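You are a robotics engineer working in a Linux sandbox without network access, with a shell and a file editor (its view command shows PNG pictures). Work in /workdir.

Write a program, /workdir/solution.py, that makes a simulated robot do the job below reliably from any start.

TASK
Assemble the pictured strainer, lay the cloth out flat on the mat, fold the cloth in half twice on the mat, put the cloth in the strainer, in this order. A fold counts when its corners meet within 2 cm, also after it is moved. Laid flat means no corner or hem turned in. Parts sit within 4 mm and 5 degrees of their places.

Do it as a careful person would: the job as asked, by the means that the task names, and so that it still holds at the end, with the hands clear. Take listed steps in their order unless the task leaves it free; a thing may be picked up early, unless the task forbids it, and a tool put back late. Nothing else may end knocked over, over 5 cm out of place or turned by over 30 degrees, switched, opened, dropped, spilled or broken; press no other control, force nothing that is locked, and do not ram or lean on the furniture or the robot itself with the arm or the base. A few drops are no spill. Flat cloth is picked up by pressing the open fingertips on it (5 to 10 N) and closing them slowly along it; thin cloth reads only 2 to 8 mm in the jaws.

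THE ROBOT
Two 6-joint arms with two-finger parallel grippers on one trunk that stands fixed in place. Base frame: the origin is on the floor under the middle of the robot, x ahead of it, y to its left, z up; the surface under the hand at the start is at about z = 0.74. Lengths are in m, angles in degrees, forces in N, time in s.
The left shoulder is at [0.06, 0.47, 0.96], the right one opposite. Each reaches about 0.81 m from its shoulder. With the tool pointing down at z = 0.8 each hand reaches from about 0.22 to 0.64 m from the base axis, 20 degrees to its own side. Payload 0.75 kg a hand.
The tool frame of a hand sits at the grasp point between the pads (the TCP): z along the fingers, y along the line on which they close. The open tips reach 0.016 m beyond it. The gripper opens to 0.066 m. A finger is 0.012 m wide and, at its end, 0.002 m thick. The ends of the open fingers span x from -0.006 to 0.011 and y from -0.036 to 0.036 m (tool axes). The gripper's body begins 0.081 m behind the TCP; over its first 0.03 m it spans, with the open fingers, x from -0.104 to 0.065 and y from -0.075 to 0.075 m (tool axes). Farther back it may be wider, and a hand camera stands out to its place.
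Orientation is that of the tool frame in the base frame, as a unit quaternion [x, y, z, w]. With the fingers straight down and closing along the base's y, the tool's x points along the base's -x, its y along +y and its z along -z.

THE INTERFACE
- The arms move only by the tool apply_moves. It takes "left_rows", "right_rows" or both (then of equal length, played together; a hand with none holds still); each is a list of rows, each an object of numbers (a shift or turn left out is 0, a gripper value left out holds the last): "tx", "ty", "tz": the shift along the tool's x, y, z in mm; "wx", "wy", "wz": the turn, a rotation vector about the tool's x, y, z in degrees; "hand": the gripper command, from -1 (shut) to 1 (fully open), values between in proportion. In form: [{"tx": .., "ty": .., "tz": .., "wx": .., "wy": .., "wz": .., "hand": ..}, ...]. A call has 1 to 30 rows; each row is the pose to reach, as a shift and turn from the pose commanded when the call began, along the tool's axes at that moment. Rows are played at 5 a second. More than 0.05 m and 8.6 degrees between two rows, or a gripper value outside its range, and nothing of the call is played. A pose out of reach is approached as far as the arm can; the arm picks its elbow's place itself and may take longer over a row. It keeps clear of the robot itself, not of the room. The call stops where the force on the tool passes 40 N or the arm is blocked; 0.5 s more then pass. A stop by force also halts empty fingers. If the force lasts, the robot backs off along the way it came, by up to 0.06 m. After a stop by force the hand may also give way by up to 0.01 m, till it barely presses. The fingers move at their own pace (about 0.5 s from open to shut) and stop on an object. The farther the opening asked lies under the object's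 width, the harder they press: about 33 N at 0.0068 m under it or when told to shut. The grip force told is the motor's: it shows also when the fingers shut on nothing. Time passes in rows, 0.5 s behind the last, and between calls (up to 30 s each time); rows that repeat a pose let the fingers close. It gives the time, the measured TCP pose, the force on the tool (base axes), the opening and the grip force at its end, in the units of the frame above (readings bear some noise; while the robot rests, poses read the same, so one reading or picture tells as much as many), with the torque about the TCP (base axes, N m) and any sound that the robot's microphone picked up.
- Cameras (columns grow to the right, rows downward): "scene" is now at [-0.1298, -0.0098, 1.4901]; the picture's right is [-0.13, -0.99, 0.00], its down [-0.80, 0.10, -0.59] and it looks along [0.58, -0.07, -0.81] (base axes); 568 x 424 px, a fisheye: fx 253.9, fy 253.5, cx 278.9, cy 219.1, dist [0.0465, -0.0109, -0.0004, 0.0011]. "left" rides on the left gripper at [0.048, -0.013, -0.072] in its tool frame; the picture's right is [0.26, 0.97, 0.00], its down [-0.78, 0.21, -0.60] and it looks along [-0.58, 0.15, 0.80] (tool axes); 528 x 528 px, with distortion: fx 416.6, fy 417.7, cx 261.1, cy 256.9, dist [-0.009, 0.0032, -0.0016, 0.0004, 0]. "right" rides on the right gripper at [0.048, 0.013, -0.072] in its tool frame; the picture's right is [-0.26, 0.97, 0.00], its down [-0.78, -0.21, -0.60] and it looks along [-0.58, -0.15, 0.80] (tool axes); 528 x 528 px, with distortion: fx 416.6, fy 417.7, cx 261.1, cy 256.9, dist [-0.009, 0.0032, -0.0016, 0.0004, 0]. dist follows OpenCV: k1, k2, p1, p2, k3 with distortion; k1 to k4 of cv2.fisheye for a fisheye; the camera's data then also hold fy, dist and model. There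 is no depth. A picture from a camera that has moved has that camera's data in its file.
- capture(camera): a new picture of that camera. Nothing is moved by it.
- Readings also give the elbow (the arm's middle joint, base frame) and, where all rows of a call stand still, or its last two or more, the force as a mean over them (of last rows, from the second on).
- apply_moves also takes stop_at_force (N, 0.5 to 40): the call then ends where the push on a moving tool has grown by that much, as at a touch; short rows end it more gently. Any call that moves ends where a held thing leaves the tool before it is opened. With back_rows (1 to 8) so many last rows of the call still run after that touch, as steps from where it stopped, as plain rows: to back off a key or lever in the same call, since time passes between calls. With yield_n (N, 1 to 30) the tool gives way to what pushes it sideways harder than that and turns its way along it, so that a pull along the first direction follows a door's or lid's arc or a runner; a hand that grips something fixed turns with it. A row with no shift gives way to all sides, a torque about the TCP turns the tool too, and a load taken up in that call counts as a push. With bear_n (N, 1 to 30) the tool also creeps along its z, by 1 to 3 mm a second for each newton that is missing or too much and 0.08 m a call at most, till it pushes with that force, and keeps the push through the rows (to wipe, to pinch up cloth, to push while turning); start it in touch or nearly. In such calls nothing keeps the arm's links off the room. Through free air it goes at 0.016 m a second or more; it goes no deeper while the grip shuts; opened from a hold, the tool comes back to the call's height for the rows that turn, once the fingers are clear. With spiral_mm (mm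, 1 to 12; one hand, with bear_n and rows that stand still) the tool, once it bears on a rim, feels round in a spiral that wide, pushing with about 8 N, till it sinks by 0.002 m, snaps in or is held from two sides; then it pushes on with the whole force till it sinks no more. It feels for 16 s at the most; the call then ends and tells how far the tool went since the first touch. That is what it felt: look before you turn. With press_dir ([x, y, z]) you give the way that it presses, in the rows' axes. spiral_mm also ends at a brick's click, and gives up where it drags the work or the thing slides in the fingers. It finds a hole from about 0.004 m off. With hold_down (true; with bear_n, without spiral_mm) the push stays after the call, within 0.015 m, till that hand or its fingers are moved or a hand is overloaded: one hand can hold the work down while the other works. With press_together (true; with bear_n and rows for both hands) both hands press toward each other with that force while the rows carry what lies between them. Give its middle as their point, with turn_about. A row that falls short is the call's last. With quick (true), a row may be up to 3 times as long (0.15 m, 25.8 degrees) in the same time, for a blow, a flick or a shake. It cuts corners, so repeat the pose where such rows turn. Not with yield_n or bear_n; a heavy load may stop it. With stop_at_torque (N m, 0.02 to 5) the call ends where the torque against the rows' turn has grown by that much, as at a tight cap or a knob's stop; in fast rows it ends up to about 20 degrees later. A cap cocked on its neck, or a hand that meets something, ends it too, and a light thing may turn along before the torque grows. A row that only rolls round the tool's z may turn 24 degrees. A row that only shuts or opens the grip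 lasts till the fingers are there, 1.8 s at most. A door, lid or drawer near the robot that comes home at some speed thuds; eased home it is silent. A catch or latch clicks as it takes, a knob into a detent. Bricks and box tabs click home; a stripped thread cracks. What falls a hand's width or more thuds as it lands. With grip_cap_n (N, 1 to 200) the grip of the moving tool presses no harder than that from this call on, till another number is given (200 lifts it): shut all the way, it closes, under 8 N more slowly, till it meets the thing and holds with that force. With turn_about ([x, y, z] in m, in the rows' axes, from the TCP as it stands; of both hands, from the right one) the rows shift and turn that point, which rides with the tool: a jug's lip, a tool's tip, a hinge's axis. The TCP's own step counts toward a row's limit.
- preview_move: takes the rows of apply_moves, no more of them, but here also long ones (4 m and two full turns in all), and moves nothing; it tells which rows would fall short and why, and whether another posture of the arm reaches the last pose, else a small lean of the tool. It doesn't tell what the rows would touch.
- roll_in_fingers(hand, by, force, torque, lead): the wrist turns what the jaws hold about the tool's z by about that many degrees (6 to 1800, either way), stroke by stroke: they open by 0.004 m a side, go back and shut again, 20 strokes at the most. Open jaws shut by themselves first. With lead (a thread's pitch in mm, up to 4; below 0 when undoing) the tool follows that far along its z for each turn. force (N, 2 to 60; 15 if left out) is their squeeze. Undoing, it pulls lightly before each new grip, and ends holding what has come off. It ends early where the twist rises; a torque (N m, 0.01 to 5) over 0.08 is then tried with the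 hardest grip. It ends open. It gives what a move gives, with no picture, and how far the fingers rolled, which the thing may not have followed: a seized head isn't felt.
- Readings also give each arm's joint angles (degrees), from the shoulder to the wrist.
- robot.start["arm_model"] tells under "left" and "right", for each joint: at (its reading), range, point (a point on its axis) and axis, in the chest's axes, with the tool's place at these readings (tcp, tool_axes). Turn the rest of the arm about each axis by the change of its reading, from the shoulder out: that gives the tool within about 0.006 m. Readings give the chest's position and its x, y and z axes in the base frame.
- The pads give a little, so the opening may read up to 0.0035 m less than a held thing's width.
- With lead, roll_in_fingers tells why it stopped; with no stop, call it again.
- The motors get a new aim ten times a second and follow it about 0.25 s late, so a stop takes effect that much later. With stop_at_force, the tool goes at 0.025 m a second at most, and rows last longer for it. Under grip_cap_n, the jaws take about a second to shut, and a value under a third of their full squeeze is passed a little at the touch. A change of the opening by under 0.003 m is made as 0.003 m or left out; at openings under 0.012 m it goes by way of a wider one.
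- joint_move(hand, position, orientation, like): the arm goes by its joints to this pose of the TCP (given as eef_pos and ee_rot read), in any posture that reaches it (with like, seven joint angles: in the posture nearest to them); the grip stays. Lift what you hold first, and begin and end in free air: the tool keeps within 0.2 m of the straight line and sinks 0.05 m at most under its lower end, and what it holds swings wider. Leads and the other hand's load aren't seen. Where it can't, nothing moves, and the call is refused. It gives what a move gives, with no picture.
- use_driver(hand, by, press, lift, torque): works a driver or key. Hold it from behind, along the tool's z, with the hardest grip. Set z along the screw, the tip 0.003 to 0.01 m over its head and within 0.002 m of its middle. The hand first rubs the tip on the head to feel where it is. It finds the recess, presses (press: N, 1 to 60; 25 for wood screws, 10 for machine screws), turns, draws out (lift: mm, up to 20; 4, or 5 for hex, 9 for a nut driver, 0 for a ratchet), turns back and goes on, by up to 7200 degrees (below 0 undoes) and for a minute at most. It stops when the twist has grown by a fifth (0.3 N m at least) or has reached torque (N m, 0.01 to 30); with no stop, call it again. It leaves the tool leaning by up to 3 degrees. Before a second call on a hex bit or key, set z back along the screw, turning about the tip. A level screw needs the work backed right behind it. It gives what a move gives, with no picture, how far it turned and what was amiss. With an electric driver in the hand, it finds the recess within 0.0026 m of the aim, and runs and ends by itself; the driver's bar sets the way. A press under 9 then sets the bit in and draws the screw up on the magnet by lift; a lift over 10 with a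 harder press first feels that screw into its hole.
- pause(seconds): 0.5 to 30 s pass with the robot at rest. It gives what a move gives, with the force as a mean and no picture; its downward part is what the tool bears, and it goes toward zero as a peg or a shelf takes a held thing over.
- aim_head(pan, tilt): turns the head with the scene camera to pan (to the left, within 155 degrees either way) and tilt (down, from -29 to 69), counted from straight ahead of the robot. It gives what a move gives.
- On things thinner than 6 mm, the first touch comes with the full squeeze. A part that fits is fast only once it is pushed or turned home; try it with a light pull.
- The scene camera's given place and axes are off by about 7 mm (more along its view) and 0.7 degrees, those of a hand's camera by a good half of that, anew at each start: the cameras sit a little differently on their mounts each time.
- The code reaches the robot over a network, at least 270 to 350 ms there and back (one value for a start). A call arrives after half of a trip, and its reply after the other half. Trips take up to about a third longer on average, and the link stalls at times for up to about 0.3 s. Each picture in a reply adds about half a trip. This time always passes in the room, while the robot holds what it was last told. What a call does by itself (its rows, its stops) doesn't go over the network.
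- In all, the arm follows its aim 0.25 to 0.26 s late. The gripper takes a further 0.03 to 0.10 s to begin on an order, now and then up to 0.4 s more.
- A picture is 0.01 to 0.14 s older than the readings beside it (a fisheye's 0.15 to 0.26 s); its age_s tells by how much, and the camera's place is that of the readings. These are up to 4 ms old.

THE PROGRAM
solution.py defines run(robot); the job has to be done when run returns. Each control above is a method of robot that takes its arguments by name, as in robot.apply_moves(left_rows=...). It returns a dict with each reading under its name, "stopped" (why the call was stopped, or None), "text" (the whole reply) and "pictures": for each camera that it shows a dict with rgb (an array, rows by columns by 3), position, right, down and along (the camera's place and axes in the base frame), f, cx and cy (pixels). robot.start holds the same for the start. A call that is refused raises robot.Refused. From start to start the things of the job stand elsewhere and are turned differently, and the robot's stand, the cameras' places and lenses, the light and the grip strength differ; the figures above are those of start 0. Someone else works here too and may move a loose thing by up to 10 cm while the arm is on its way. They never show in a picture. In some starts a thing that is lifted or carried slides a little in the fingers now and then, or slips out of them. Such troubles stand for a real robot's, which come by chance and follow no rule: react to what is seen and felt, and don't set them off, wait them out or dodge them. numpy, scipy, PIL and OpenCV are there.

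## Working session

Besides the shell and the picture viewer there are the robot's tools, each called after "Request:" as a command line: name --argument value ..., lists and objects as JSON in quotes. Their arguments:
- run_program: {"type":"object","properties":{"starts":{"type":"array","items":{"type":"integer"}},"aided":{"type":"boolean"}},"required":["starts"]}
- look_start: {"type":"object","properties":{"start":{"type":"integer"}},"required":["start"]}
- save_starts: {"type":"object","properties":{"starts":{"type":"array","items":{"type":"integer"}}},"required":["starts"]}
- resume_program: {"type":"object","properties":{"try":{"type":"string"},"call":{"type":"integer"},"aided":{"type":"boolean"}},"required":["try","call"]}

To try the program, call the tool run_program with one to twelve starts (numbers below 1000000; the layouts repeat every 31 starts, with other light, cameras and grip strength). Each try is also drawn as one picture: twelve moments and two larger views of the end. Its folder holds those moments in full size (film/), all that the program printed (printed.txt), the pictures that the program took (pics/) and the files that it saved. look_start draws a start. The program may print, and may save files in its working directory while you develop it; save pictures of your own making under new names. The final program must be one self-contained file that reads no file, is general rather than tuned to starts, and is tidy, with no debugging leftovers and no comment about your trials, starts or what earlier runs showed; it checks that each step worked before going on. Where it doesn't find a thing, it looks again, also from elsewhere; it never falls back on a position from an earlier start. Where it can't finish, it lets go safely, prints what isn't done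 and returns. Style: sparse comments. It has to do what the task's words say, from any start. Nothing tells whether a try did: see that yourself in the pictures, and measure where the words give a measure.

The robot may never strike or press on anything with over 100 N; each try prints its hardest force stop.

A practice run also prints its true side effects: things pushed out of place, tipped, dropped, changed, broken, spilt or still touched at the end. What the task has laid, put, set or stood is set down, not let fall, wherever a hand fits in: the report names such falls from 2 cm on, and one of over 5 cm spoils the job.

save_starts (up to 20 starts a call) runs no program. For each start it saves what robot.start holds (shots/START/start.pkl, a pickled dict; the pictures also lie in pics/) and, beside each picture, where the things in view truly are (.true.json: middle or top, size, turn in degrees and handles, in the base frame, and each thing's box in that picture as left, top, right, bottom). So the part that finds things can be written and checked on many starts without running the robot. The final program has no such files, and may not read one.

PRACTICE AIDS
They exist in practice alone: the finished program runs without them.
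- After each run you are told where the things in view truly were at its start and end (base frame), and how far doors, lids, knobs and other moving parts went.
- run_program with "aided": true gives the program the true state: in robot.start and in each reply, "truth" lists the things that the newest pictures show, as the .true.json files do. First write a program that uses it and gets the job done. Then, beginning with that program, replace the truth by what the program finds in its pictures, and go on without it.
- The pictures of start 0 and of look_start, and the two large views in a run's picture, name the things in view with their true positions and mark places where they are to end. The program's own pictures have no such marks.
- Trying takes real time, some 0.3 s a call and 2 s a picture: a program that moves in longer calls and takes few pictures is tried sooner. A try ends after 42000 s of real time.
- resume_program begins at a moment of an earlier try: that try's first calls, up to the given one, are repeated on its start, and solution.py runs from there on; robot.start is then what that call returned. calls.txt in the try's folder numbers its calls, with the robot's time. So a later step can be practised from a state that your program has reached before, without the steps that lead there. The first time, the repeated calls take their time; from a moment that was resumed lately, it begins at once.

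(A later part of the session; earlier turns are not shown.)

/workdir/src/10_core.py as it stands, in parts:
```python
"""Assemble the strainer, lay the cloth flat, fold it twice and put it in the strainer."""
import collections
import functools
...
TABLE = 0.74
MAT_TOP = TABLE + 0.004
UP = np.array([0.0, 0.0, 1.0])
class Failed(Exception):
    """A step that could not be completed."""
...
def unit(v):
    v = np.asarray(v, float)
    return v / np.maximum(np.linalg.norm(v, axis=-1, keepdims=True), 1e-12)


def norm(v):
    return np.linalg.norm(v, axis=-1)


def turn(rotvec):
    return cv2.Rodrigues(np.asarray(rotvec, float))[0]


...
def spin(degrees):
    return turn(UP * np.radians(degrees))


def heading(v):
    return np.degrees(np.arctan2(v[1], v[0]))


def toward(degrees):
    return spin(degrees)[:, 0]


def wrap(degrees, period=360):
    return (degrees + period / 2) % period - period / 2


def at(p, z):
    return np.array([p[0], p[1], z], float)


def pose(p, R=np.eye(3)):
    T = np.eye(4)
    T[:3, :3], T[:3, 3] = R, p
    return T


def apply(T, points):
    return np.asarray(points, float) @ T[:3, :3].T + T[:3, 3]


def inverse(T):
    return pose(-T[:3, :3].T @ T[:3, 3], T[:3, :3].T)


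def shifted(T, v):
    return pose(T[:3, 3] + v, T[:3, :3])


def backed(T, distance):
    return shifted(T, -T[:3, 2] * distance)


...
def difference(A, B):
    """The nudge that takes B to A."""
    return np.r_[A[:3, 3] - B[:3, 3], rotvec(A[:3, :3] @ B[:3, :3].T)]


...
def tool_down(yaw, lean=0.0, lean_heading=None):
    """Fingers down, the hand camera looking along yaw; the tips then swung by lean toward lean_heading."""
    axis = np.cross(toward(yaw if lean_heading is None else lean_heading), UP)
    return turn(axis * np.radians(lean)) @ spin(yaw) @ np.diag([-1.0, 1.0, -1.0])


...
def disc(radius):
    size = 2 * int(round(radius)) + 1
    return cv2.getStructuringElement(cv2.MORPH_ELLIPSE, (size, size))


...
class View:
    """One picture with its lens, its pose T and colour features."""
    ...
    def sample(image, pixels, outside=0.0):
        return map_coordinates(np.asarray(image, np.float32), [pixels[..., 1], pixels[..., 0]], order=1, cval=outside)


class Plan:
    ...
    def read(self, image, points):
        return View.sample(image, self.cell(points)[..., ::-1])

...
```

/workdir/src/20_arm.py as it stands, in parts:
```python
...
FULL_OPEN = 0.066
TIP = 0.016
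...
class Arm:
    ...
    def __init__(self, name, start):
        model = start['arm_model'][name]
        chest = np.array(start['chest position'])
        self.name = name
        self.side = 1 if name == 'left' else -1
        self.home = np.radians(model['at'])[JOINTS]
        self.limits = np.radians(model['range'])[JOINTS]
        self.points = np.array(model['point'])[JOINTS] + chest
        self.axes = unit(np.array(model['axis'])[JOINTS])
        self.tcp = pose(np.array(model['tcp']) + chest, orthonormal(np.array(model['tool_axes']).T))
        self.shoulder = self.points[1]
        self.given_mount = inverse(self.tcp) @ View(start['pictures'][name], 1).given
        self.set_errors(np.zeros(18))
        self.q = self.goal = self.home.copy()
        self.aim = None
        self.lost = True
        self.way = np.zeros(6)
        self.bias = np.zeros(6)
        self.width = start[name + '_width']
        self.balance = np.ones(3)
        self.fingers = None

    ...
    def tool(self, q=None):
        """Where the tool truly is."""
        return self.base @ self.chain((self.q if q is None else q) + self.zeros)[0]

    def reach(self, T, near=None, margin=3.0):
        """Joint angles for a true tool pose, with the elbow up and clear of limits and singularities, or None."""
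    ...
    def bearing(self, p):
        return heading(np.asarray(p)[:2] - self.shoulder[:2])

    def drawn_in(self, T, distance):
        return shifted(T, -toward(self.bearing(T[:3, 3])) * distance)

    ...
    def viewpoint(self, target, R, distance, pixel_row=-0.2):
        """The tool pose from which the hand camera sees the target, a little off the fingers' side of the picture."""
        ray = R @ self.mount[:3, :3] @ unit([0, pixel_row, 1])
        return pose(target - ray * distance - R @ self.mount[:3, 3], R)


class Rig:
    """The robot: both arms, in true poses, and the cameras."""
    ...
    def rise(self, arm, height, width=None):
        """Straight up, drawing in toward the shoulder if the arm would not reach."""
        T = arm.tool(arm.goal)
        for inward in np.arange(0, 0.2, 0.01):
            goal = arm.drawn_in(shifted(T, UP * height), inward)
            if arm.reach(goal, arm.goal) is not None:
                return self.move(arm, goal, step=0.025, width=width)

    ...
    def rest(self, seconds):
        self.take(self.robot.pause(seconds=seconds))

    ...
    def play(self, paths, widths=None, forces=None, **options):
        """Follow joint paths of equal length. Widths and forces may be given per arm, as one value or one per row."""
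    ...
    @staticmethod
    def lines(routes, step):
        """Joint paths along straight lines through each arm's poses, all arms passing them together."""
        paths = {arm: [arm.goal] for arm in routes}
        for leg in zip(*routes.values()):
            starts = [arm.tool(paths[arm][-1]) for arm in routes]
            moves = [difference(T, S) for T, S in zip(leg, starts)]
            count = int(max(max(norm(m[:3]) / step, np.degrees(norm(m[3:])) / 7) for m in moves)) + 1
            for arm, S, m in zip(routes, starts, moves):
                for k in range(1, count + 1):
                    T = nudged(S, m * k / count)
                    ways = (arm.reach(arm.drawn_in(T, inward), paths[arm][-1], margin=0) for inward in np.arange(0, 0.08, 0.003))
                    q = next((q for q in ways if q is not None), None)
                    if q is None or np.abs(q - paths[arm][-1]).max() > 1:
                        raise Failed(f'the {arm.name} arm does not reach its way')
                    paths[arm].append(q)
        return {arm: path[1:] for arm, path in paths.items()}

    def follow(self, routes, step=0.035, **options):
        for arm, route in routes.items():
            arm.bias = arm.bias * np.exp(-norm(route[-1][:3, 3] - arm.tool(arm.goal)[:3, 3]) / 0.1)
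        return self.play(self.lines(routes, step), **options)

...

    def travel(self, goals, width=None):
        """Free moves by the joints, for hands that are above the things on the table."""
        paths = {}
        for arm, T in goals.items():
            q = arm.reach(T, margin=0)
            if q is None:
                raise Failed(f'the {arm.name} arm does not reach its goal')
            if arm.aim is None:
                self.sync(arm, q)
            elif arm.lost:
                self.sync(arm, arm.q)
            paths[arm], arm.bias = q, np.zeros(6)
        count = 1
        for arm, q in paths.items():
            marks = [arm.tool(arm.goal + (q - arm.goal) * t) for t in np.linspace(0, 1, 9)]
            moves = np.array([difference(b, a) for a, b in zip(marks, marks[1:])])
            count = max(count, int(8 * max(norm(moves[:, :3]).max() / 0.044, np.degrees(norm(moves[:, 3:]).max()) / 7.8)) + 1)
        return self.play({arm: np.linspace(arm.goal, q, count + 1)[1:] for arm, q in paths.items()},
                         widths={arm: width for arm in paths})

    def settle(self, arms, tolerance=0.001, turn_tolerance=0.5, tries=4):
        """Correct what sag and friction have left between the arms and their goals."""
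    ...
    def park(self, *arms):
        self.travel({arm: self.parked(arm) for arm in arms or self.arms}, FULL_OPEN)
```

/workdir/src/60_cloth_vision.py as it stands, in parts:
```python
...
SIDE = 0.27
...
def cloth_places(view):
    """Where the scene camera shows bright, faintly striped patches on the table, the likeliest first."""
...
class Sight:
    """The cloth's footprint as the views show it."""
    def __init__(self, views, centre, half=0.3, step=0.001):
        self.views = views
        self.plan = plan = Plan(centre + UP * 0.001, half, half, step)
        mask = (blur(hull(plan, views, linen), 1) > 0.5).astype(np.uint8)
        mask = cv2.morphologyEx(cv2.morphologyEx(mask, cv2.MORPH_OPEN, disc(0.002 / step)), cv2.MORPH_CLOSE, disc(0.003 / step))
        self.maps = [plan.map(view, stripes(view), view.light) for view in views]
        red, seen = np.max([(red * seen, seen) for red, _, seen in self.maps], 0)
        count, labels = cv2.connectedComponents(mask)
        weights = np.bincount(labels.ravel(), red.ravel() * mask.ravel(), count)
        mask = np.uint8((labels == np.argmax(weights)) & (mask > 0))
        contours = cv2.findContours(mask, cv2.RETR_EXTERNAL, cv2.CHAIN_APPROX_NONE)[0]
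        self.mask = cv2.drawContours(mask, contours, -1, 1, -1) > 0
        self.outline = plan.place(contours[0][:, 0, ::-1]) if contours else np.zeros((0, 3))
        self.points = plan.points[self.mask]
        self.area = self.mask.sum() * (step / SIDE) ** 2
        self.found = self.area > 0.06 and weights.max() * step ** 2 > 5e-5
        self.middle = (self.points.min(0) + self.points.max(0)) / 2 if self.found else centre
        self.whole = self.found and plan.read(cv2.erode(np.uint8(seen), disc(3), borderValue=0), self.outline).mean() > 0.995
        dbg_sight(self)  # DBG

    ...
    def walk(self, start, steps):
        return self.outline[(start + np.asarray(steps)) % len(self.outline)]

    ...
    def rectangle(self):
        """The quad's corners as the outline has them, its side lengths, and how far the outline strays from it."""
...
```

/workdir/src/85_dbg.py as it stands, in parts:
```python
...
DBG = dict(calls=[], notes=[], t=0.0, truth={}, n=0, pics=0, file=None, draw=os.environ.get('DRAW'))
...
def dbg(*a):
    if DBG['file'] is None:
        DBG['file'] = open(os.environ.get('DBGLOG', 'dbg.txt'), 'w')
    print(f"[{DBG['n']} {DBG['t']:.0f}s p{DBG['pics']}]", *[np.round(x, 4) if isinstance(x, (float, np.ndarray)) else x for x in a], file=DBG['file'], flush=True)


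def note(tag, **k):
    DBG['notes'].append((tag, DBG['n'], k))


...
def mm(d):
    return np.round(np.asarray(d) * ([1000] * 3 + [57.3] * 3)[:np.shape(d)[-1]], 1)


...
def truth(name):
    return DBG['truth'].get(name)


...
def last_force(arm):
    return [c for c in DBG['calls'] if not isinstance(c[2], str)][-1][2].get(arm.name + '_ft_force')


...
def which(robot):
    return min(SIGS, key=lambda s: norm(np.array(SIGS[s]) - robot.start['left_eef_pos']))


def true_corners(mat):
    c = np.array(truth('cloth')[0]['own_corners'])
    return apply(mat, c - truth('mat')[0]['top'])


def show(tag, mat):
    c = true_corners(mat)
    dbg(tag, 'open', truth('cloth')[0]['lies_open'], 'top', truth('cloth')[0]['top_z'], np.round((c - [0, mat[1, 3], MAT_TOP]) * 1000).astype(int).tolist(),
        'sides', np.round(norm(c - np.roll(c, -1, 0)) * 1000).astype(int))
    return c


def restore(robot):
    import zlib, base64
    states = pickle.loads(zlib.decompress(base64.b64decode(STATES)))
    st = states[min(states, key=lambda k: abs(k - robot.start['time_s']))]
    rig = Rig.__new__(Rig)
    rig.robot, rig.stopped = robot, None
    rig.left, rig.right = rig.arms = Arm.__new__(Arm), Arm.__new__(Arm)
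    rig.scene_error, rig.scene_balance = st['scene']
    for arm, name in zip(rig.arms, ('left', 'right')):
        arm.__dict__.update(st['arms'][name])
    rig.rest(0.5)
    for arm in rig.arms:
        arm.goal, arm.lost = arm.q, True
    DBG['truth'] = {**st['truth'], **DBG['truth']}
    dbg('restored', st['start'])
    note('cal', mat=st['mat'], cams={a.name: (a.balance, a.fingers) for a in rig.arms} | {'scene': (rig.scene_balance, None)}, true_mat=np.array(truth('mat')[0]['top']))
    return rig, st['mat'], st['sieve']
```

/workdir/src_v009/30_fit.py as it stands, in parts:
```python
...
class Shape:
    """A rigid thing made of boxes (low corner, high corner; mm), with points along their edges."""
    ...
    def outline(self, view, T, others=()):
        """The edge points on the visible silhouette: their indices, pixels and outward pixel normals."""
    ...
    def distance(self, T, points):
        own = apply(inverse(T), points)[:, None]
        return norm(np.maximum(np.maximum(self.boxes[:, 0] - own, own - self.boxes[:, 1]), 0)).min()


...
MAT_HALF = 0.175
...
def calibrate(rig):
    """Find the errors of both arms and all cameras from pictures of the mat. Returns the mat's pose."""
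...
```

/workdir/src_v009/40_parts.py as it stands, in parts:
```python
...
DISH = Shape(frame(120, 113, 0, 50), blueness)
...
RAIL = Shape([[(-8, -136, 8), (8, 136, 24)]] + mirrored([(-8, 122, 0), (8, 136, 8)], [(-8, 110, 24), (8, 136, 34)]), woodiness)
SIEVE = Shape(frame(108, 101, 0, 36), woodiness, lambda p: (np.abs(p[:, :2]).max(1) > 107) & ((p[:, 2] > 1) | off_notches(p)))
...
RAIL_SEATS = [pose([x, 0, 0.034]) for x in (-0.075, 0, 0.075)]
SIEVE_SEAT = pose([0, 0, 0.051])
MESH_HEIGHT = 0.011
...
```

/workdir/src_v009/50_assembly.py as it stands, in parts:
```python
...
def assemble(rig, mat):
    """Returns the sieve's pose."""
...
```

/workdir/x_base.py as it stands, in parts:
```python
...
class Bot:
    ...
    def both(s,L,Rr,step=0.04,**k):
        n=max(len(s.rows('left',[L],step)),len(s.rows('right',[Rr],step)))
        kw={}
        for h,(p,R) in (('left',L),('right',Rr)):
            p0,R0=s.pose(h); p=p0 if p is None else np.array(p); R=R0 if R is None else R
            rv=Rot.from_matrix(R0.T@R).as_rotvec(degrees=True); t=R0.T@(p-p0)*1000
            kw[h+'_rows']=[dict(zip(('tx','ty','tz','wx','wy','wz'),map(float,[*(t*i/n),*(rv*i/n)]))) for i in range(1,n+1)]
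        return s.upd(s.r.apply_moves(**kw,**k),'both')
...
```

```bash
cd /workdir && python3 - <<'E'
s=open('src/20_arm.py').read()
s=s.replace("""        self.given_mount = inverse(self.tcp) @ View(start['pictures'][name], 1).given
""","""        camera = View(start['pictures'][name], 1)
        self.given_mount, self.lens = inverse(self.tcp) @ camera.given, (camera.f, camera.c)
""")
s=s.replace("""    def lines(routes, step):
        \"\"\"Joint paths along straight lines through each arm's poses, all arms passing them together.\"\"\"
        paths = {arm: [arm.goal] for arm in routes}""","""    def lines(routes, step, begin=None):
        \"\"\"Joint paths along straight lines through each arm's poses, all arms passing them together.\"\"\"
        paths = {arm: [begin[arm] if begin else arm.goal] for arm in routes}""")
s=s.replace("""    def travel(self, goals, width=None):""","""    def travel(self, goals, widths=None):""")
s=s.replace("""                         widths={arm: width for arm in paths})""","""                         widths if isinstance(widths, dict) else dict.fromkeys(paths, widths))""")
open('src/20_arm.py','w').write(s)
s=open('src/60_cloth_vision.py').read()
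s=s.replace("""        self.views = views
""","""        self.views = views
        for view in views:
            hands = cv2.morphologyEx(np.uint8(view.dark), cv2.MORPH_OPEN, disc(6))
            view.hidden = view.hidden | (cv2.dilate(hands, disc(8)) > 0)
""")
open('src/60_cloth_vision.py','w').write(s)
s=open('src/85_dbg.py').read()
s=s.replace("""        arm.__dict__.update(st['arms'][name])
""","""        arm.lens = (np.array([417., 417.]), np.array([261., 257.]))
        arm.__dict__.update(st['arms'][name])
""")
s+='''


def dbg_cloth(tag, work, pairs=None):
    if not truth('cloth'):
        return
    c = true_corners(work.mat)
    DBG['corners'] = c
    if pairs is None:
        return show(tag, work.mat)
    dbg(tag, 'open', truth('cloth')[0]['lies_open'], 'gaps', [(mm(c[a] - c[b]).round().astype(int).tolist(), int(round((c[a, 2] - MAT_TOP) * 1000))) for a, b in pairs],
        'most', int(1000 * norm(c[:, None] - c[None]).max()), mm(c - [0, work.mat[1, 3], MAT_TOP]).round().astype(int).tolist())


def dbg_ids(work, p, count=1):
    return np.argsort(norm(true_corners(work.mat)[:, :2] - p[:2]))[:count].tolist() if truth('cloth') else [0] * count


def dbg_off(work, p):
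    return int(1000 * norm(true_corners(work.mat)[:, :2] - p[:2]).min()) if truth('cloth') else -1


def dbg_widths(work):
    return [round(arm.width * 1000, 1) for arm in work.rig.arms]
'''
open('src/85_dbg.py','w').write(s)
E
cat > src/70_cloth.py <<'E'


# ---------------------------------------------------------------- handling the cloth

PRESS = 6.0
EMPTY = 0.0007
SAFE_HEIGHT = 0.87
HAND = Shape([[(-8, -22, -30), (8, 22, 0)], [(-18, -50, -81), (18, 50, -30)], [(-35, -75, -150), (35, 75, -81)],
              [(-122, -25, -150), (0, 25, -81)], [(0, -25, -100), (65, 25, -62)], [(-35, -35, -230), (35, 35, -150)]], None, spacing=15)
LEANS = np.array([np.zeros(3)] + [toward(way) * size for size in range(4, 62, 4) for way in range(0, 360, 30)])
# Where the open fingertips are set down, along which heading they close, and how the hand slides meanwhile.
# Scoop lowers the finger that comes from outside; slack is how far the heading may be changed.
Pinch = collections.namedtuple('Pinch', 'spot closing opening slide scoop slack', defaults=(np.zeros(3), 0, 0))


def tips(T):
    return apply(T, [0, 0, TIP])


def hand_gap(A, B):
    return min(HAND.distance(A, apply(B, HAND.points)), HAND.distance(B, apply(A, HAND.points)))


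def upright(T):
    """A tool's lean, as a rotation vector in degrees, and its orientation without it."""
    lean = unit(np.cross(T[:3, 2], UP)) * np.degrees(np.arccos(min(1, -T[2, 2])))
    return lean, turn(-np.radians(lean)) @ T[:3, :3]


def together(options):
    """The cheapest choice of one (cost, pose, ...) for each arm in which the hands keep apart."""
    for choice in sorted(itertools.product(*options.values()), key=lambda c: sum(option[0] for option in c)):
        if len(choice) == 1 or hand_gap(choice[0][1], choice[1][1]) > 0.009:
            return sum(option[0] for option in choice), {arm: option[1] for arm, option in zip(options, choice)}
    return np.inf, None


class Handling:
    """Looking at, pinching, carrying and releasing cloth with one hand or both."""

    def __init__(self, rig, mat, sieve):
        self.rig, self.mat, self.sieve = rig, mat, sieve
        self.middle = mat[:3, 3]
        dish = sieve @ inverse(SIEVE_SEAT)
        self.obstacles = [(DISH, dish), (SIEVE, sieve)] + [(RAIL, dish @ seat) for seat in RAIL_SEATS]
        self.holding = []

    def ground(self, p):
        if np.abs(apply(inverse(self.sieve), p)[:2]).max() < 0.101:
            return self.sieve[2, 3] + MESH_HEIGHT
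        return MAT_TOP if np.abs(apply(inverse(self.mat), p)[:2]).max() < MAT_HALF else TABLE

    def crowding(self, T):
        """A cost for a hand close to the strainer, the table or what stands behind the mat; infinite if too close."""
        body = apply(T, HAND.points)
        low = body[body[:, 2] < 0.85]
        room = body[body[:, 0] > 0.22, 2].min(initial=1) - MAT_TOP + 0.005
        if len(low):
            room = min([room] + [shape.distance(S, low) for shape, S in self.obstacles])
        behind = body[body[:, 1] < self.middle[1] + 0.3] - self.middle
        beyond = (behind[:, 0] - MAT_HALF - 0.15 * behind[:, 2]).max(initial=0)
        return np.inf if room < 0.004 else 100 * (max(0, 0.012 - room) + beyond)

    # ------------------------------------------------------------ free moves

    def go(self, goals, widths=FULL_OPEN):
        """Free moves at a safe height that keep the hands apart."""
        rig = self.rig
        for arm in goals:
            if tips(arm.tool())[2] < SAFE_HEIGHT - 0.02:
                rig.rise(arm, SAFE_HEIGHT - tips(arm.tool(arm.goal))[2])
        ends = {arm: arm.reach(goals[arm], margin=0) if arm in goals else arm.goal for arm in rig.arms}
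        gaps = [hand_gap(*(arm.tool(arm.goal + (q - arm.goal) * t) for arm, q in ends.items())) for t in np.linspace(0.1, 1, 10)]
        if min(gaps) < 0.006 or not rig.travel(goals, widths):
            rig.park(*(arm for arm in rig.arms if arm not in self.holding))
            if not rig.travel(goals, widths):
                raise Failed('the hands are in each other\'s way')

    def viewpoints(self, arm, centre, radius, shares=(1, 0.6, 0.2)):
        """Costs and poses from which the hand camera sees a circle on the table, steeply and whole."""
        marks = centre + np.array([toward(way) * radius * size for way in range(0, 360, 30) for size in (0.6, 1)])
        found = []
        for share, lean, row in itertools.product(shares, range(-18, 31, 6), (-0.2, -0.1, 0)):
            T = arm.viewpoint(centre, tool_down(arm.bearing(centre) * share + 70 * min(share, 0), lean), 0.12 + 1.7 * radius, row)
            if T[2, 3] > SAFE_HEIGHT + 0.05 and arm.reach(T, margin=4) is not None:
                own = apply(inverse(T @ arm.mount), marks)
                seen = View.sample(~arm.fingers, own[:, :2] / own[:, 2:] * arm.lens[0] + arm.lens[1])
                found.append((lean / 20 + 10 * (1 - seen.mean()) + self.crowding(T), T))
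        return sorted(found, key=lambda option: option[0])[:20]

    def look(self, centre, radius=0.19):
        """Two pictures of the cloth's place: one from each free hand, or both from the hand that gets there."""
        centre = at(centre, self.ground(centre))
        options = {arm: self.viewpoints(arm, centre, radius) for arm in self.rig.arms if arm not in self.holding}
        options = {arm: found for arm, found in options.items() if found}
        if len(options) == 2 and abs(centre[1]) < 0.2 and together(options)[1]:
            self.go(together(options)[1])
            return Sight([self.rig.look(arm) for arm in options], centre)
        views = []
        for arm in sorted(options, key=lambda arm: options[arm][0][0] - arm.side * centre[1] * 10)[:1]:
            for found in (options[arm], [] if self.holding else self.viewpoints(arm, centre, radius, (-arm.side, arm.side * 0.01 - 0.8))):
                for _, T in found[:1]:
                    self.go({arm: T})
                    views.append(self.rig.look(arm))
        if not views:
            raise Failed('no hand camera gets to see the cloth')
        return Sight(views, centre)

    def find(self, guess=None, radius=0.19):
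        """A sight of the whole cloth."""
        def places():
            if guess is not None:
                yield guess
            self.rig.park()
            yield from cloth_places(self.rig.look())
            yield from (self.middle + [dx, dy, 0] for dx, dy in ((0.08, 0.33), (0, 0), (-0.05, -0.325), (0, 0.55)))

        for place in places():
            with contextlib.suppress(Failed):
                sight = self.look(place, radius)
                if sight.found and not sight.whole:
                    sight = self.look(sight.middle, 0.22)
                if sight.found:
                    return sight
        raise Failed('the cloth was not found')

    # ------------------------------------------------------------ planning

    def grips(self, arm, pinch, flip):
        """Costs and tool poses for the pinch, with the hand camera on one side of the closing line."""
        found = []
        for swerve, lean in itertools.product(np.arange(-pinch.slack, pinch.slack + 1, 15), range(-42, 43, 6)):
            closing = pinch.closing + swerve
            R = turn(np.cross(toward(closing), UP) * np.radians(pinch.scoop)) @ tool_down(closing + flip, lean)
            height = self.ground(pinch.spot) + 0.006 * abs(R[2, 0]) + pinch.opening / 2 * abs(R[2, 1])
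            T = pose(at(pinch.spot, height) - R[:, 2] * TIP, R)
            if all(arm.reach(S, margin=2) is not None for S in (T, backed(T, 0.05), shifted(T, pinch.slide))):
                cost = abs(swerve) / 15 + abs(lean) / 20 + abs(wrap(closing + flip - arm.bearing(pinch.spot))) / 120 + self.crowding(T)
                found += [(cost, T)] * bool(cost < np.inf)
        return found

    def holds(self, arm, point, R, before, q):
        """Costs and poses with the fingertips at point, leaned from R as reach and room demand, and like the pose before."""
        costs = norm(LEANS) / 10 + (norm(LEANS - before) / 12) ** 2
        for i in np.argsort(costs):
            S = turn(np.radians(LEANS[i])) @ R
            T = pose(point - S[:, 2] * TIP, S)
            joints = arm.reach(T, margin=2)
            if joints is not None and abs(joints[5] - q[5]) < 2.8 and self.crowding(T) < 2:
                yield costs[i], T

    def plan(self, poses, routes, turns=None):
        """Cost and poses that take the fingertips through the routes, turning them about the vertical by so many degrees."""
        begin = {arm: arm.reach(T, margin=-3) for arm, T in poses.items()}
        straight = {arm: upright(T)[1] for arm, T in poses.items()}
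        total, legs, joints = 0, [], begin
        for i in range(len(next(iter(routes.values())))):
            for count in (1, 20, 90):
                cost, leg = together({arm: list(itertools.islice(self.holds(
                    arm, np.array(routes[arm][i], float), spin(turns[arm][i] if turns else 0) @ straight[arm],
                    upright(T)[0], joints[arm]), count)) for arm, T in poses.items()})
                if leg:
                    break
            else:
                return np.inf, None
            total, poses, legs = total + cost, leg, legs + [leg]
            joints = {arm: arm.reach(T, margin=0) for arm, T in poses.items()}
        try:
            self.rig.lines({arm: [leg[arm] for leg in legs] for arm in poses}, 0.03, begin)
        except Failed:
            return np.inf, None
        return total / len(legs), legs

    def choose(self, pinches, routes=None, turns=None):
        """The cost and the poses of the best way to make the pinches and then follow the routes."""
        options = {(arm, flip): self.grips(arm, pinch, flip) for arm, pinch in pinches.items() for flip in (90, -90)}
        choices = [together({arm: options[arm, flip] for arm, flip in zip(pinches, flips)})
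                   for flips in itertools.product((90, -90), repeat=len(pinches))]
        best = np.inf, None
        for cost, poses in sorted(choices, key=lambda choice: choice[0]):
            if cost < best[0]:
                best = min(best, (cost + (self.plan(poses, routes, turns)[0] if routes else 0), poses), key=lambda b: b[0])
        return best

    # ------------------------------------------------------------ touching

    @staticmethod
    def above(arm, T):
        for inward in np.arange(0, 0.12, 0.005):
            S = arm.drawn_in(shifted(backed(T, 0.05), UP * max(0, SAFE_HEIGHT - tips(backed(T, 0.05))[2])), inward)
            if arm.reach(S, margin=1) is not None:
                return S
        return backed(T, 0.05)

    def pinch(self, pinches, poses):
        """Press the open fingertips down and close them slowly. True if every hand then holds cloth."""
        rig, arms = self.rig, list(poses)
        self.go({arm: self.above(arm, T) for arm, T in poses.items()}, {arm: pinches[arm].opening for arm in arms})
        rig.follow({arm: [backed(T, 0.05), backed(T, 0.016)] for arm, T in poses.items()}, 0.025)
        rig.settle(arms, 0.002, 1, 2)
        self.holding += arms
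        if rig.stopped or not rig.follow({arm: [shifted(T, -UP * 0.001)] for arm, T in poses.items()}, 0.006):
            return False
        rig.play({arm: [arm.goal] * 2 for arm in arms}, None, dict.fromkeys(arms, np.outer([0.5, 1], -PRESS * UP)))
        dbg('pressed', [(arm.name, mm(difference(arm.tool(), T)), last_force(arm), np.round(T[:3, 0], 1), int(norm(upright(T)[0]))) for arm, T in poses.items()])  # DBG
        shares = np.linspace(0, 1, 6)[1:]
        routes = {arm: [shifted(T, (pinches[arm].slide - UP * pinches[arm].opening / 2 * abs(T[2, 1])) * s) for s in shares]
                  for arm, T in poses.items()}
        rig.play(rig.lines(routes, 0.05), {arm: pinches[arm].opening * (1 - shares) for arm in arms}, dict.fromkeys(arms, -PRESS * UP))
        dbg('pinched', [(arm.name, arm.width, mm(difference(arm.tool(), routes[arm][-1]))[:3]) for arm in arms])  # DBG
        return self.has_cloth()

    def has_cloth(self):
        return not self.rig.stopped and all(arm.width > EMPTY for arm in self.holding)

    def held_at(self):
        return {arm: tips(arm.tool(arm.goal)) for arm in self.holding}

    def carry(self, routes, turns=None, step=0.025):
        """Take the fingertips through the routes. True if the cloth is still held at the end."""
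        legs = self.plan({arm: arm.tool(arm.goal) for arm in routes}, routes, turns)[1]
        if legs is None:
            raise Failed('the hands do not reach the cloth\'s place')
        self.rig.follow({arm: [leg[arm] for leg in legs] for arm in routes}, step)
        return self.has_cloth()

    def release(self, way=np.zeros(3), opening=0.03, sweep=0.0, lift=0.0):
        """Open while the hands move along way, which unrolls the pinched hem, and rise."""
        rig, arms = self.rig, self.holding
        self.holding = []
        shares = np.linspace(0, 1, 4)[1:]
        routes = {arm: [shifted(arm.tool(arm.goal), (way * opening / 2 + UP * lift) * s) for s in shares] for arm in arms}
        rig.play(rig.lines(routes, 0.05), dict.fromkeys(arms, opening * shares))
        dbg_cloth('opened', self, DBG.get('pairs'))  # DBG
        ends = {arm: shifted(arm.tool(arm.goal), way * sweep) for arm in arms}
        rig.follow({arm: [T, shifted(T, UP * 0.03), self.above(arm, T)] for arm, T in ends.items()}, 0.018)

    def put_down(self):
        """Lower whatever the hands still hold, and let go."""
        points = self.held_at()
        with contextlib.suppress(Failed):
            if max(p[2] for p in points.values()) > MAT_TOP + 0.03:
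                low = {arm: np.clip(at(p, 0), self.middle + [-0.12, -0.12, 0.02], self.middle + [0.1, 0.35, 0.02]) for arm, p in points.items()}
                self.carry({arm: [at(low[arm], p[2]), low[arm]] for arm, p in points.items()})
        self.release()
E
cat > src/75_steps.py <<'E'


# ---------------------------------------------------------------- spreading, folding and stowing the cloth

VARIANT = dict(hem=3, hem_release=0, one=0, one_release=0, two=0, two_release=0, stow=0)  # DBG
RELEASES = [dict(opening=0.06, still=True), dict(opening=0.024, sweep=0.035), dict(opening=0.05, sweep=0.012, lift=0.01)]  # DBG


def corner_pinch(corner, along, inward, style, layers=1, inset=0.011):
    """A pinch at a corner whose edges run along and inward, and how far along and inward it then holds the cloth."""
    if style == 4:
        diagonal = unit(along + inward)
        return Pinch(corner + diagonal * 0.014, heading(diagonal) + 90, 0.044, diagonal * 0.012), 0.019, 0.019
    if style in (5, 6):
        opening, outside, scoop = (0.024, -0.004, 0) if style == 5 else (0.028, 0.004, 4 * layers)
        return Pinch(corner + inward * inset + along * (opening / 2 - outside), heading(along), opening, along * opening / 2, scoop), opening - outside, inset
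    opening, outside, scoop = [(0.03, 0.003, 4 * layers), (0.022, 0.003, 5 * layers), (0.022, -0.004, 0), (0.03, -0.004, 0)][style]
    return Pinch(corner + along * inset + inward * (opening / 2 - outside), heading(inward), opening, inward * opening / 2, scoop), inset, opening - outside


def landing(end, way, length, drag):
    """A way for the fingertips that lays hanging cloth down so that it trails behind them."""
    s = np.linspace(0, 1, 8)[:, None]
    return list(end - way * (length + drag) * (1 - s) + UP * length * (1 - 0.25 * s - 0.75 * s ** 2.5))


class Laundry(Handling):
    def __init__(self, rig, mat, sieve):
        super().__init__(rig, mat, sieve)
        # The flat cloth's place: on the mat, and as far as it allows in both arms' reach.
        self.place = self.middle + [-0.024, np.clip(-self.middle[1], -0.03, 0.03), 0]

    def easy_turn(self, arm, point):
        """The turn about the vertical after which the wrist is in the middle of its range at point."""
        here = tips(arm.tool(arm.goal))
        yaw = heading(-upright(arm.tool(arm.goal))[1][:, 0])
        return arm.bearing(point) - arm.bearing(here) - wrap(yaw - arm.bearing(here))

    def let_go(self, way, style):
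        options = dict(RELEASES[style])
        self.release(way * (not options.pop('still', False)), **options)

    # ------------------------------------------------------------ spreading

    def hang_by_corner(self, sight, skip):
        """Lift the cloth by a corner and draw it down leftward over the mat, so that the opposite corner trails."""
        rig = self.rig
        corners = sight.corners[skip:] + sight.corners[:skip]
        for arm, corner in itertools.product(rig.arms, corners):
            pinches = {arm: Pinch(corner.place + corner.inward * 0.015, heading(corner.inward) + 90, 0.042, slack=45)}
            cost, poses = self.choose(pinches)
            if cost < 8:
                break
        else:
            raise Failed('no corner of the cloth is in reach')
        dbg('CORNER', arm.name, corner.place, corner.doubt, 'off', dbg_off(self, corner.place), cost)  # DBG
        if not self.pinch(pinches, poses):
            return False
        start, p = np.array([0.42, min(self.middle[1], self.middle[1] / 2 + 0.005), 1.13]), self.held_at()[arm]
        if arm is rig.right:
            start, end = start - [0.06, 0.08, 0.04], at([0.34, 0.13], MAT_TOP + 0.02)
        else:
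            end = at(start + [0, 0.36, 0], MAT_TOP + 0.02)
        inward = unit(at(start - p, 0))
        rising = [p + inward * 0.03 + UP * 0.11, at(p + inward * 0.11, 1.09), start]
        if not self.carry({arm: rising}, {arm: np.array([0, 0.6, 1]) * self.easy_turn(arm, start)}):
            return False
        rig.rest(1)
        return self.carry({arm: [start + [0, 0.02, -0.04], end]}, step=0.02) and arm is rig.left

    def open_out(self):
        """The right hand takes the hem near the trailing corner. Stretched and laid down, the cloth shows a whole hem."""
        rig, held = self.rig, self.held_at()[self.rig.left]
        sight = self.look(held - [0, 0.29, 0], 0.15)
        dbg_cloth('kite', self)  # DBG
        if not sight.found:
            return False
        tip = int(np.argmax(norm(sight.outline[:, :2] - held[:2])))
        walks = [sight.walk(tip, way * np.arange(160)) for way in (1, -1)]
        spot = min((walk[np.argmax(norm(walk - walk[0]) > 0.075)] for walk in walks), key=lambda p: p[0])
        inward = sight.inward(spot, 0.02)
        pinches = {rig.right: Pinch(spot + inward * 0.011, heading(inward), 0.032, slack=30)}
        poses = self.choose(pinches)[1]
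        dbg('tip', sight.outline[tip], 'off', dbg_off(self, sight.outline[tip]), norm(sight.outline[tip] - held), 'spot', spot)  # DBG
        if not poses or not self.pinch(pinches, poses):
            return False
        points = self.held_at()
        width, y = norm(points[rig.left] - points[rig.right]), self.middle[1] + 0.055

        def line(x, z, width):
            return {arm: np.array([x, y + arm.side * width / 2, z]) for arm in rig.arms}

        stages = [{arm: at(p - [0, arm.side * 0.02, 0], 0.83) for arm, p in points.items()}, line(0.35, 0.99, width - 0.04)]
        if not self.carry({arm: [stage[arm] for stage in stages] for arm in rig.arms}):
            return False
        if not self.carry({arm: [p] for arm, p in line(0.35, 0.99, width + 0.05).items()}, step=0.008):
            return False
        taut = tips(rig.left.tool())[1] - tips(rig.right.tool())[1]
        dbg('stretched', width, taut, dbg_widths(self))  # DBG
        stages = [line(0.33, 0.96, taut - 0.008), line(0.53, MAT_TOP + 0.014, taut - 0.008)]
        if not self.carry({arm: [stage[arm] for stage in stages] for arm in rig.arms}, step=0.02):
            return False
        self.release()
        return True

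    def hem_job(self, sight, a, b):
        """Pinches at the corners a (left hand) and b, and the way from there to hanging over the mat's far side."""
        rig, along = self.rig, unit(b.place - a.place)
        inward = np.cross(UP, along)
        inward *= np.sign(inward @ (sight.points.mean(0) - a.place))
        pinches = {}
        for arm, corner in zip(rig.arms, (a, b)):
            pinch, inset, depth = corner_pinch(corner.place, along * arm.side, inward, VARIANT['hem'])
            pinches[arm] = pinch._replace(slack=30)
        width = min(max(norm(b.place - a.place), 0.262), 0.272) - 2 * inset + 0.003
        middle, swing = (a.place + b.place) / 2 + inward * depth, wrap(-90 - heading(along))
        end = self.place + [depth - SIDE / 2, 0, 0.008]
        path = landing(end, toward(180), SIDE - depth, 0.015)
        lifts = [middle + inward * 0.01 + UP * 0.04, at(middle + inward * 0.04, 0.87), at(middle * 0.6 + path[0] * 0.4, 0.96),
                 at(middle * 0.3 + path[0] * 0.7, 1.02), path[0] + UP * 0.025]
        shares = [0, 0, 0.4, 0.8, 1] + [1] * len(path)
        widths = width - np.array([0.006, 0.02, 0.02, 0.01, 0] + [0] * len(path))
        routes = {arm: [p - spin(swing * s) @ along * arm.side * w / 2 for p, s, w in zip(lifts + path, shares, widths)] for arm in rig.arms}
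        turns = dict.fromkeys(rig.arms, swing * np.array(shares))
        cost, poses = self.choose(pinches, routes, turns)
        return cost + abs(swing) / 60 + 2 * ((spin(swing) @ inward)[0] < 0), pinches, poses, routes, turns

    def lay_by_hem(self, sight, hems):
        """Lift the cloth by two neighbouring corners and lay it on the mat toward the robot."""
        best = np.inf,
        for doubt, a, b in hems:
            for pair in ((a, b), (b, a)):
                if doubt < best[0] and pair[0].place[1] > pair[1].place[1] - 0.08:
                    job = self.hem_job(sight, *pair)
                    dbg('hem', doubt, job[0], [dbg_off(self, c.place) for c in pair], [c.place[:2] for c in pair])  # DBG
                    best = min(best, (doubt + job[0] / 2,) + job[1:], key=lambda b: b[0])
        if best[0] == np.inf:
            raise Failed('no hem of the cloth is in reach')
        _, pinches, poses, routes, turns = best
        if not self.pinch(pinches, poses):
            return False
        for part in (slice(0, 1), slice(1, 5), slice(5, None)):
            if not self.carry({arm: route[part] for arm, route in routes.items()}, turns if part.start == 1 and (turns := {a: t[part] for a, t in turns.items()}) else None, 0.02):
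                return False
            if part.start == 1:
                self.rig.rest(0.8)
        dbg_cloth('laid', self)  # DBG
        self.let_go(toward(180), VARIANT['hem_release'])
        return True

    def lies_flat(self, sight):
        if sight.area < 0.93:
            return False
        corners, sides, stray = sight.rectangle()
        dbg('flat?', sight.area, mm(sides[:3]), mm(sides[3:]), stray, [dbg_off(self, p) for p in corners], corners.mean(0) - self.place, heading(corners[3] + corners[2] - corners[0] - corners[1]))  # DBG
        return (sides.min() > 0.256 and stray < 0.012 and norm((corners.mean(0) - self.place)[:2]) < 0.03
                and abs(heading(corners[3] + corners[2] - corners[0] - corners[1])) < 8)

    def spread(self, sight=None):
        """Lay the cloth flat on the mat; returns the sight of it."""
        hem_tries = misses = 0
        for _ in range(14):
            sight = sight or self.find()
            DBG['pairs'] = None; dbg_cloth('STATE', self)  # DBG
            if self.lies_flat(sight):
                return sight
            hems = [hem for hem in sight.hems() if hem[0] < 13]
            by_hem = hems and sight.area > 0.42 and hem_tries < (3 if sight.area > 0.7 else 2)
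            try:
                if by_hem:
                    hem_tries += 1
                    done = self.lay_by_hem(sight, hems[:3])
                else:
                    hem_tries = 0
                    done = self.hang_by_corner(sight, misses % 3) and self.open_out()
                    misses = 0 if done else misses + 1
            except Failed as trouble:
                dbg('TROUBLE', trouble)  # DBG
                hem_tries, done = 3 if by_hem else 0, False
            dbg('STEP', 'hem' if by_hem else 'corner', done, dbg_widths(self))  # DBG
            if self.holding:
                self.put_down()
            sight = self.find(self.place + [0, 0.03 * (not by_hem), 0] if done else sight.middle)
        raise Failed('the cloth could not be laid flat')

    # ------------------------------------------------------------ folding

    def fold(self, pinches, ends, way, release):
        """Make the pinches and carry them over to the ends in a low arch."""
        angles = np.radians(np.arange(20, 181, 20))[:, None]
        routes = {}
        for arm, pinch in pinches.items():
            start = at(pinch.spot + pinch.slide, MAT_TOP)
            routes[arm] = list(start + (ends[arm] - start) * (1 - np.cos(angles)) / 2 + UP * 0.07 * np.sin(angles))
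        cost, poses = self.choose(pinches, routes)
        dbg('fold plan', cost)  # DBG
        if not poses:
            raise Failed('the hands do not reach across the cloth')
        if not self.pinch(pinches, poses) or not self.carry({arm: route[:1] for arm, route in routes.items()}, step=0.015):
            dbg('FOLD MISSED', dbg_widths(self))  # DBG
            return False
        dbg_cloth('lifted', self, DBG['pairs']); dbg(dbg_widths(self))  # DBG
        if not self.carry({arm: route[1:] for arm, route in routes.items()}, step=0.02):
            dbg('FOLD LOST', dbg_widths(self))  # DBG
            return False
        self.rig.settle(self.holding, 0.002, 2, 2)
        dbg_cloth('carried', self, DBG['pairs']); dbg(dbg_widths(self), [(mm(tips(arm.tool()) - ends[arm]), int(norm(upright(arm.tool())[0]))) for arm in ends]); [self.rig.look(arm) for arm in ends]  # DBG
        self.let_go(way, release)
        return True

    def fold_once(self, sight):
        """The far corners onto the near ones."""
        near_left, near_right, far_right, far_left = sight.rectangle()[0]
        way, pinches, ends = unit(near_left + near_right - far_left - far_right), {}, {}
        DBG['pairs'] = [(dbg_ids(self, a)[0], dbg_ids(self, b)[0]) for a, b in ((far_left, near_left), (far_right, near_right))]  # DBG
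        spare = max(0, norm(near_left - near_right) - norm(far_left - far_right) - 0.002) / 2
        for arm, far, near in zip(self.rig.arms, (far_left, far_right), (near_left, near_right)):
            pinches[arm], inset, depth = corner_pinch(far, unit(far_right - far_left) * arm.side, unit(near - far), VARIANT['one'])
            ends[arm] = at(near + unit(near_right - near_left) * arm.side * (inset + spare) - way * depth, MAT_TOP + 0.008)
        return self.fold(pinches, ends, way, VARIANT['one_release'])

    def fold_again(self, sight):
        """The left end onto the right one: the left hand takes the two corners, the right hand the end of the fold."""
        rig = self.rig
        near_left, near_right, far_right, far_left = sight.quad()
        way, across = unit(near_right + far_right - near_left - far_left), unit(far_left + far_right - near_left - near_right)
        DBG['pairs'] = [(a, b) for a in dbg_ids(self, near_left, 2) for b in dbg_ids(self, near_right, 2)]  # DBG
        pinch, inset, depth = corner_pinch(near_left, across, way, VARIANT['two'], 2)
        pinches, ends = {rig.left: pinch}, {rig.left: at(near_right + across * inset - way * depth, MAT_TOP + 0.012)}
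        for depth in np.arange(0.012, 0.06, 0.006):
            pinches[rig.right] = Pinch(far_left + way * depth - across * 0.01, heading(-across), 0.028, -across * 0.012, slack=15)
            if any(self.grips(rig.right, pinches[rig.right], flip) for flip in (90, -90)):
                break
        dbg('fold end depth', depth)  # DBG
        ends[rig.right] = at(far_right - way * depth - across * 0.022, MAT_TOP + 0.016)
        return self.fold(pinches, ends, way, VARIANT['two_release'])

    # ------------------------------------------------------------ stowing

    def stow(self, sight):
        """Take the four corners together and lay the folded cloth into the sieve."""
        arm, quad = self.rig.right, sight.quad()
        diagonal = unit(quad[3] - quad[1])
        depth, opening = [(0.018, 0.056), (0.025, 0.066)][VARIANT['stow']]
        pinches = {arm: Pinch(quad[1] + diagonal * depth, heading(diagonal) + 90, opening)}
        mesh, length = self.sieve[:3, 3] + UP * MESH_HEIGHT, norm(quad[3] - quad[1]) - depth
        start = pinches[arm].spot
        path = landing(mesh - diagonal * (length - depth) / 2 + UP * 0.012, -diagonal, length, -0.02)
        route = [start + diagonal * 0.01 + UP * 0.035, start + diagonal * 0.06 + UP * 0.13, at(start + diagonal * 0.1, 1.02), at(path[0], 1.02)]
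        self.rig.park(self.rig.left)
        cost, poses = self.choose(pinches, {arm: route + path})
        dbg('stow plan', cost)  # DBG
        if not poses:
            raise Failed('the folded cloth is out of reach')
        if not self.pinch(pinches, poses):
            return False
        dbg_cloth('stack pinched', self, []); self.rig.look(arm)  # DBG
        if not self.carry({arm: route[:3]}, step=0.02):
            return False
        dbg_cloth('stack lifted', self, []); dbg(dbg_widths(self)); self.rig.look()  # DBG
        if not self.carry({arm: route[3:]}, step=0.02):
            return False
        self.rig.rest(1)
        if not self.carry({arm: path}, step=0.016):
            return False
        dbg_cloth('stack laid', self, [])  # DBG
        self.release(opening=0.04)
        return True
E
cat > exp/e4.py <<'E'


def cloth_trials(robot, rig, mat, sieve, s, plan='1 12 12s', limit=1500):
    work = Laundry(rig, mat, sieve)
    sight = None
    for t, steps in enumerate(plan.split()):
        VARIANT.update(hem=(3, 2)[(s + t) % 2], hem_release=(s // 2 + t) % 3, one=(s + 2 * t + t // 2) % 6, one_release=(s // 6 + s + t) % 3,
                       two=(0, 4, 6)[(s + t) % 3], two_release=(s // 3 + t) % 3, stow=s % 2)
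        dbg('VARIANT', s, t, VARIANT)
        for attempt in range(3):
            if DBG['t'] > limit:
                return
            sight = work.spread(sight)
            dbg_cloth('FLAT', work)
            done = work.fold_once(sight)
            if work.holding:
                work.put_down()
            sight = work.find(work.place - [0.06 * done, 0, 0], 0.17 if done else 0.19)
            if done:
                break
            VARIANT['one'] = (VARIANT['one'] + 1) % 6; dbg('VARIANT', s, t, VARIANT)
        q, sides, stray = sight.rectangle()
        dbg_cloth('FOLD1', work, DBG['pairs']); dbg('strip', sight.area, np.round(sides * 1000), stray)
        if '2' in steps and sight.area < 0.6:
            try:
                done = work.fold_again(sight)
            except Failed as e:
                dbg('TROUBLE', e); done = False
            if work.holding:
                work.put_down()
            sight = work.find(work.place - [0.06, 0.06 * done, 0], 0.14 if done else 0.19)
            q, sides, stray = sight.rectangle()
            dbg_cloth('FOLD2', work, DBG['pairs']); dbg('square', done, sight.area, np.round(sides * 1000), stray)
            if 's' in steps and sight.area < 0.36:
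                done = work.stow(sight)
                if work.holding:
                    work.put_down()
                sight = work.look(sieve[:3, 3], 0.13)
                dbg_cloth('STOWED', work, []); dbg(done, sight.area)
    rig.park()


def run(robot):
    rig = Rig(robot)
    mat = calibrate(rig)
    note('cal', mat=mat, cams={a.name: (a.balance, a.fingers) for a in rig.arms} | {'scene': (rig.scene_balance, None)}, true_mat=np.array(truth('mat')[0]['top']))
    try:
        sieve = assemble(rig, mat)
        note('state', sieve=sieve, mat=mat, scene=(rig.scene_error, rig.scene_balance), arms={a.name: dict(a.__dict__) for a in rig.arms})
        cloth_trials(robot, rig, mat, sieve, which(robot))
    except Exception as e:
        dbg('FAILED', e, traceback.format_exc()); print('FAILED', e)
E
sed -i 's/^import collections$/import collections\nimport contextlib/' src/10_core.py; cat build.py snap.py
```

```text
"""build.py MAIN [final | RUN:CALL...]: concatenates src/ with the given main into solution.py; starts embed stored calibrations"""
import sys,glob,re,pickle,zlib,base64
main=sys.argv[1]; final=sys.argv[2:]==['final']
parts=[f for f in sorted(glob.glob('/workdir/src/[0-8]*.py')) if not(final and 'dbg' in f)]+main.split('+')
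s=''.join(open(f).read() for f in parts)
if final: s=''.join(l for l in s.splitlines(True) if not l.rstrip().endswith('# DBG')); s=re.sub(r'\n{4,}','\n\n\n',s).rstrip()+'\n'
else:
    states={}
    for spec in sys.argv[2:]:
        run,call=spec.split(':'); t=[float(l.split()[1]) for l in open(f'/workdir/runs/{run}/calls.txt') if l.split()[0]==call][0]
        states[t]=pickle.load(open(f"/workdir/state/{re.search(r'start([0-9]+)',run)[1]}.pkl",'rb'))[1]
    s+='\n\nrun = recorded(run)\nSTATES = '+repr(base64.b64encode(zlib.compress(pickle.dumps(states))).decode())+'\n'
open('/workdir/solution.py','w').write(s); compile(s,'solution.py','exec')
"""snap.py RUN...: stores the calibration of a try in state/ for resumed experiments"""
import sys,pickle,os,numpy as np,replay
os.environ['DBGLOG']='/dev/null'
for run in sys.argv[1:]:
    m=replay.module(f'/workdir/runs/{run}/solution.py'); fake=replay.Fake('/workdir/runs/'+run)
    rig=m.Rig(m.Recorder(fake)); mat=m.calibrate(rig); sieve=m.assemble(rig,mat)
    key=tuple([c for c in fake.calls if not isinstance(c[2],str) and 'scene' in c[2]['pictures']][-1][2]['pictures']['scene']['position'])
    st=dict(arms={a.name:a.__dict__ for a in rig.arms},scene=(rig.scene_error,rig.scene_balance),mat=mat,sieve=sieve,truth=m.DBG['truth'],start=int(run.split('start')[1]))
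    pickle.dump((key,st),open(f"state/{st['start']}.pkl",'wb')); print(run,key,fake.i)
```

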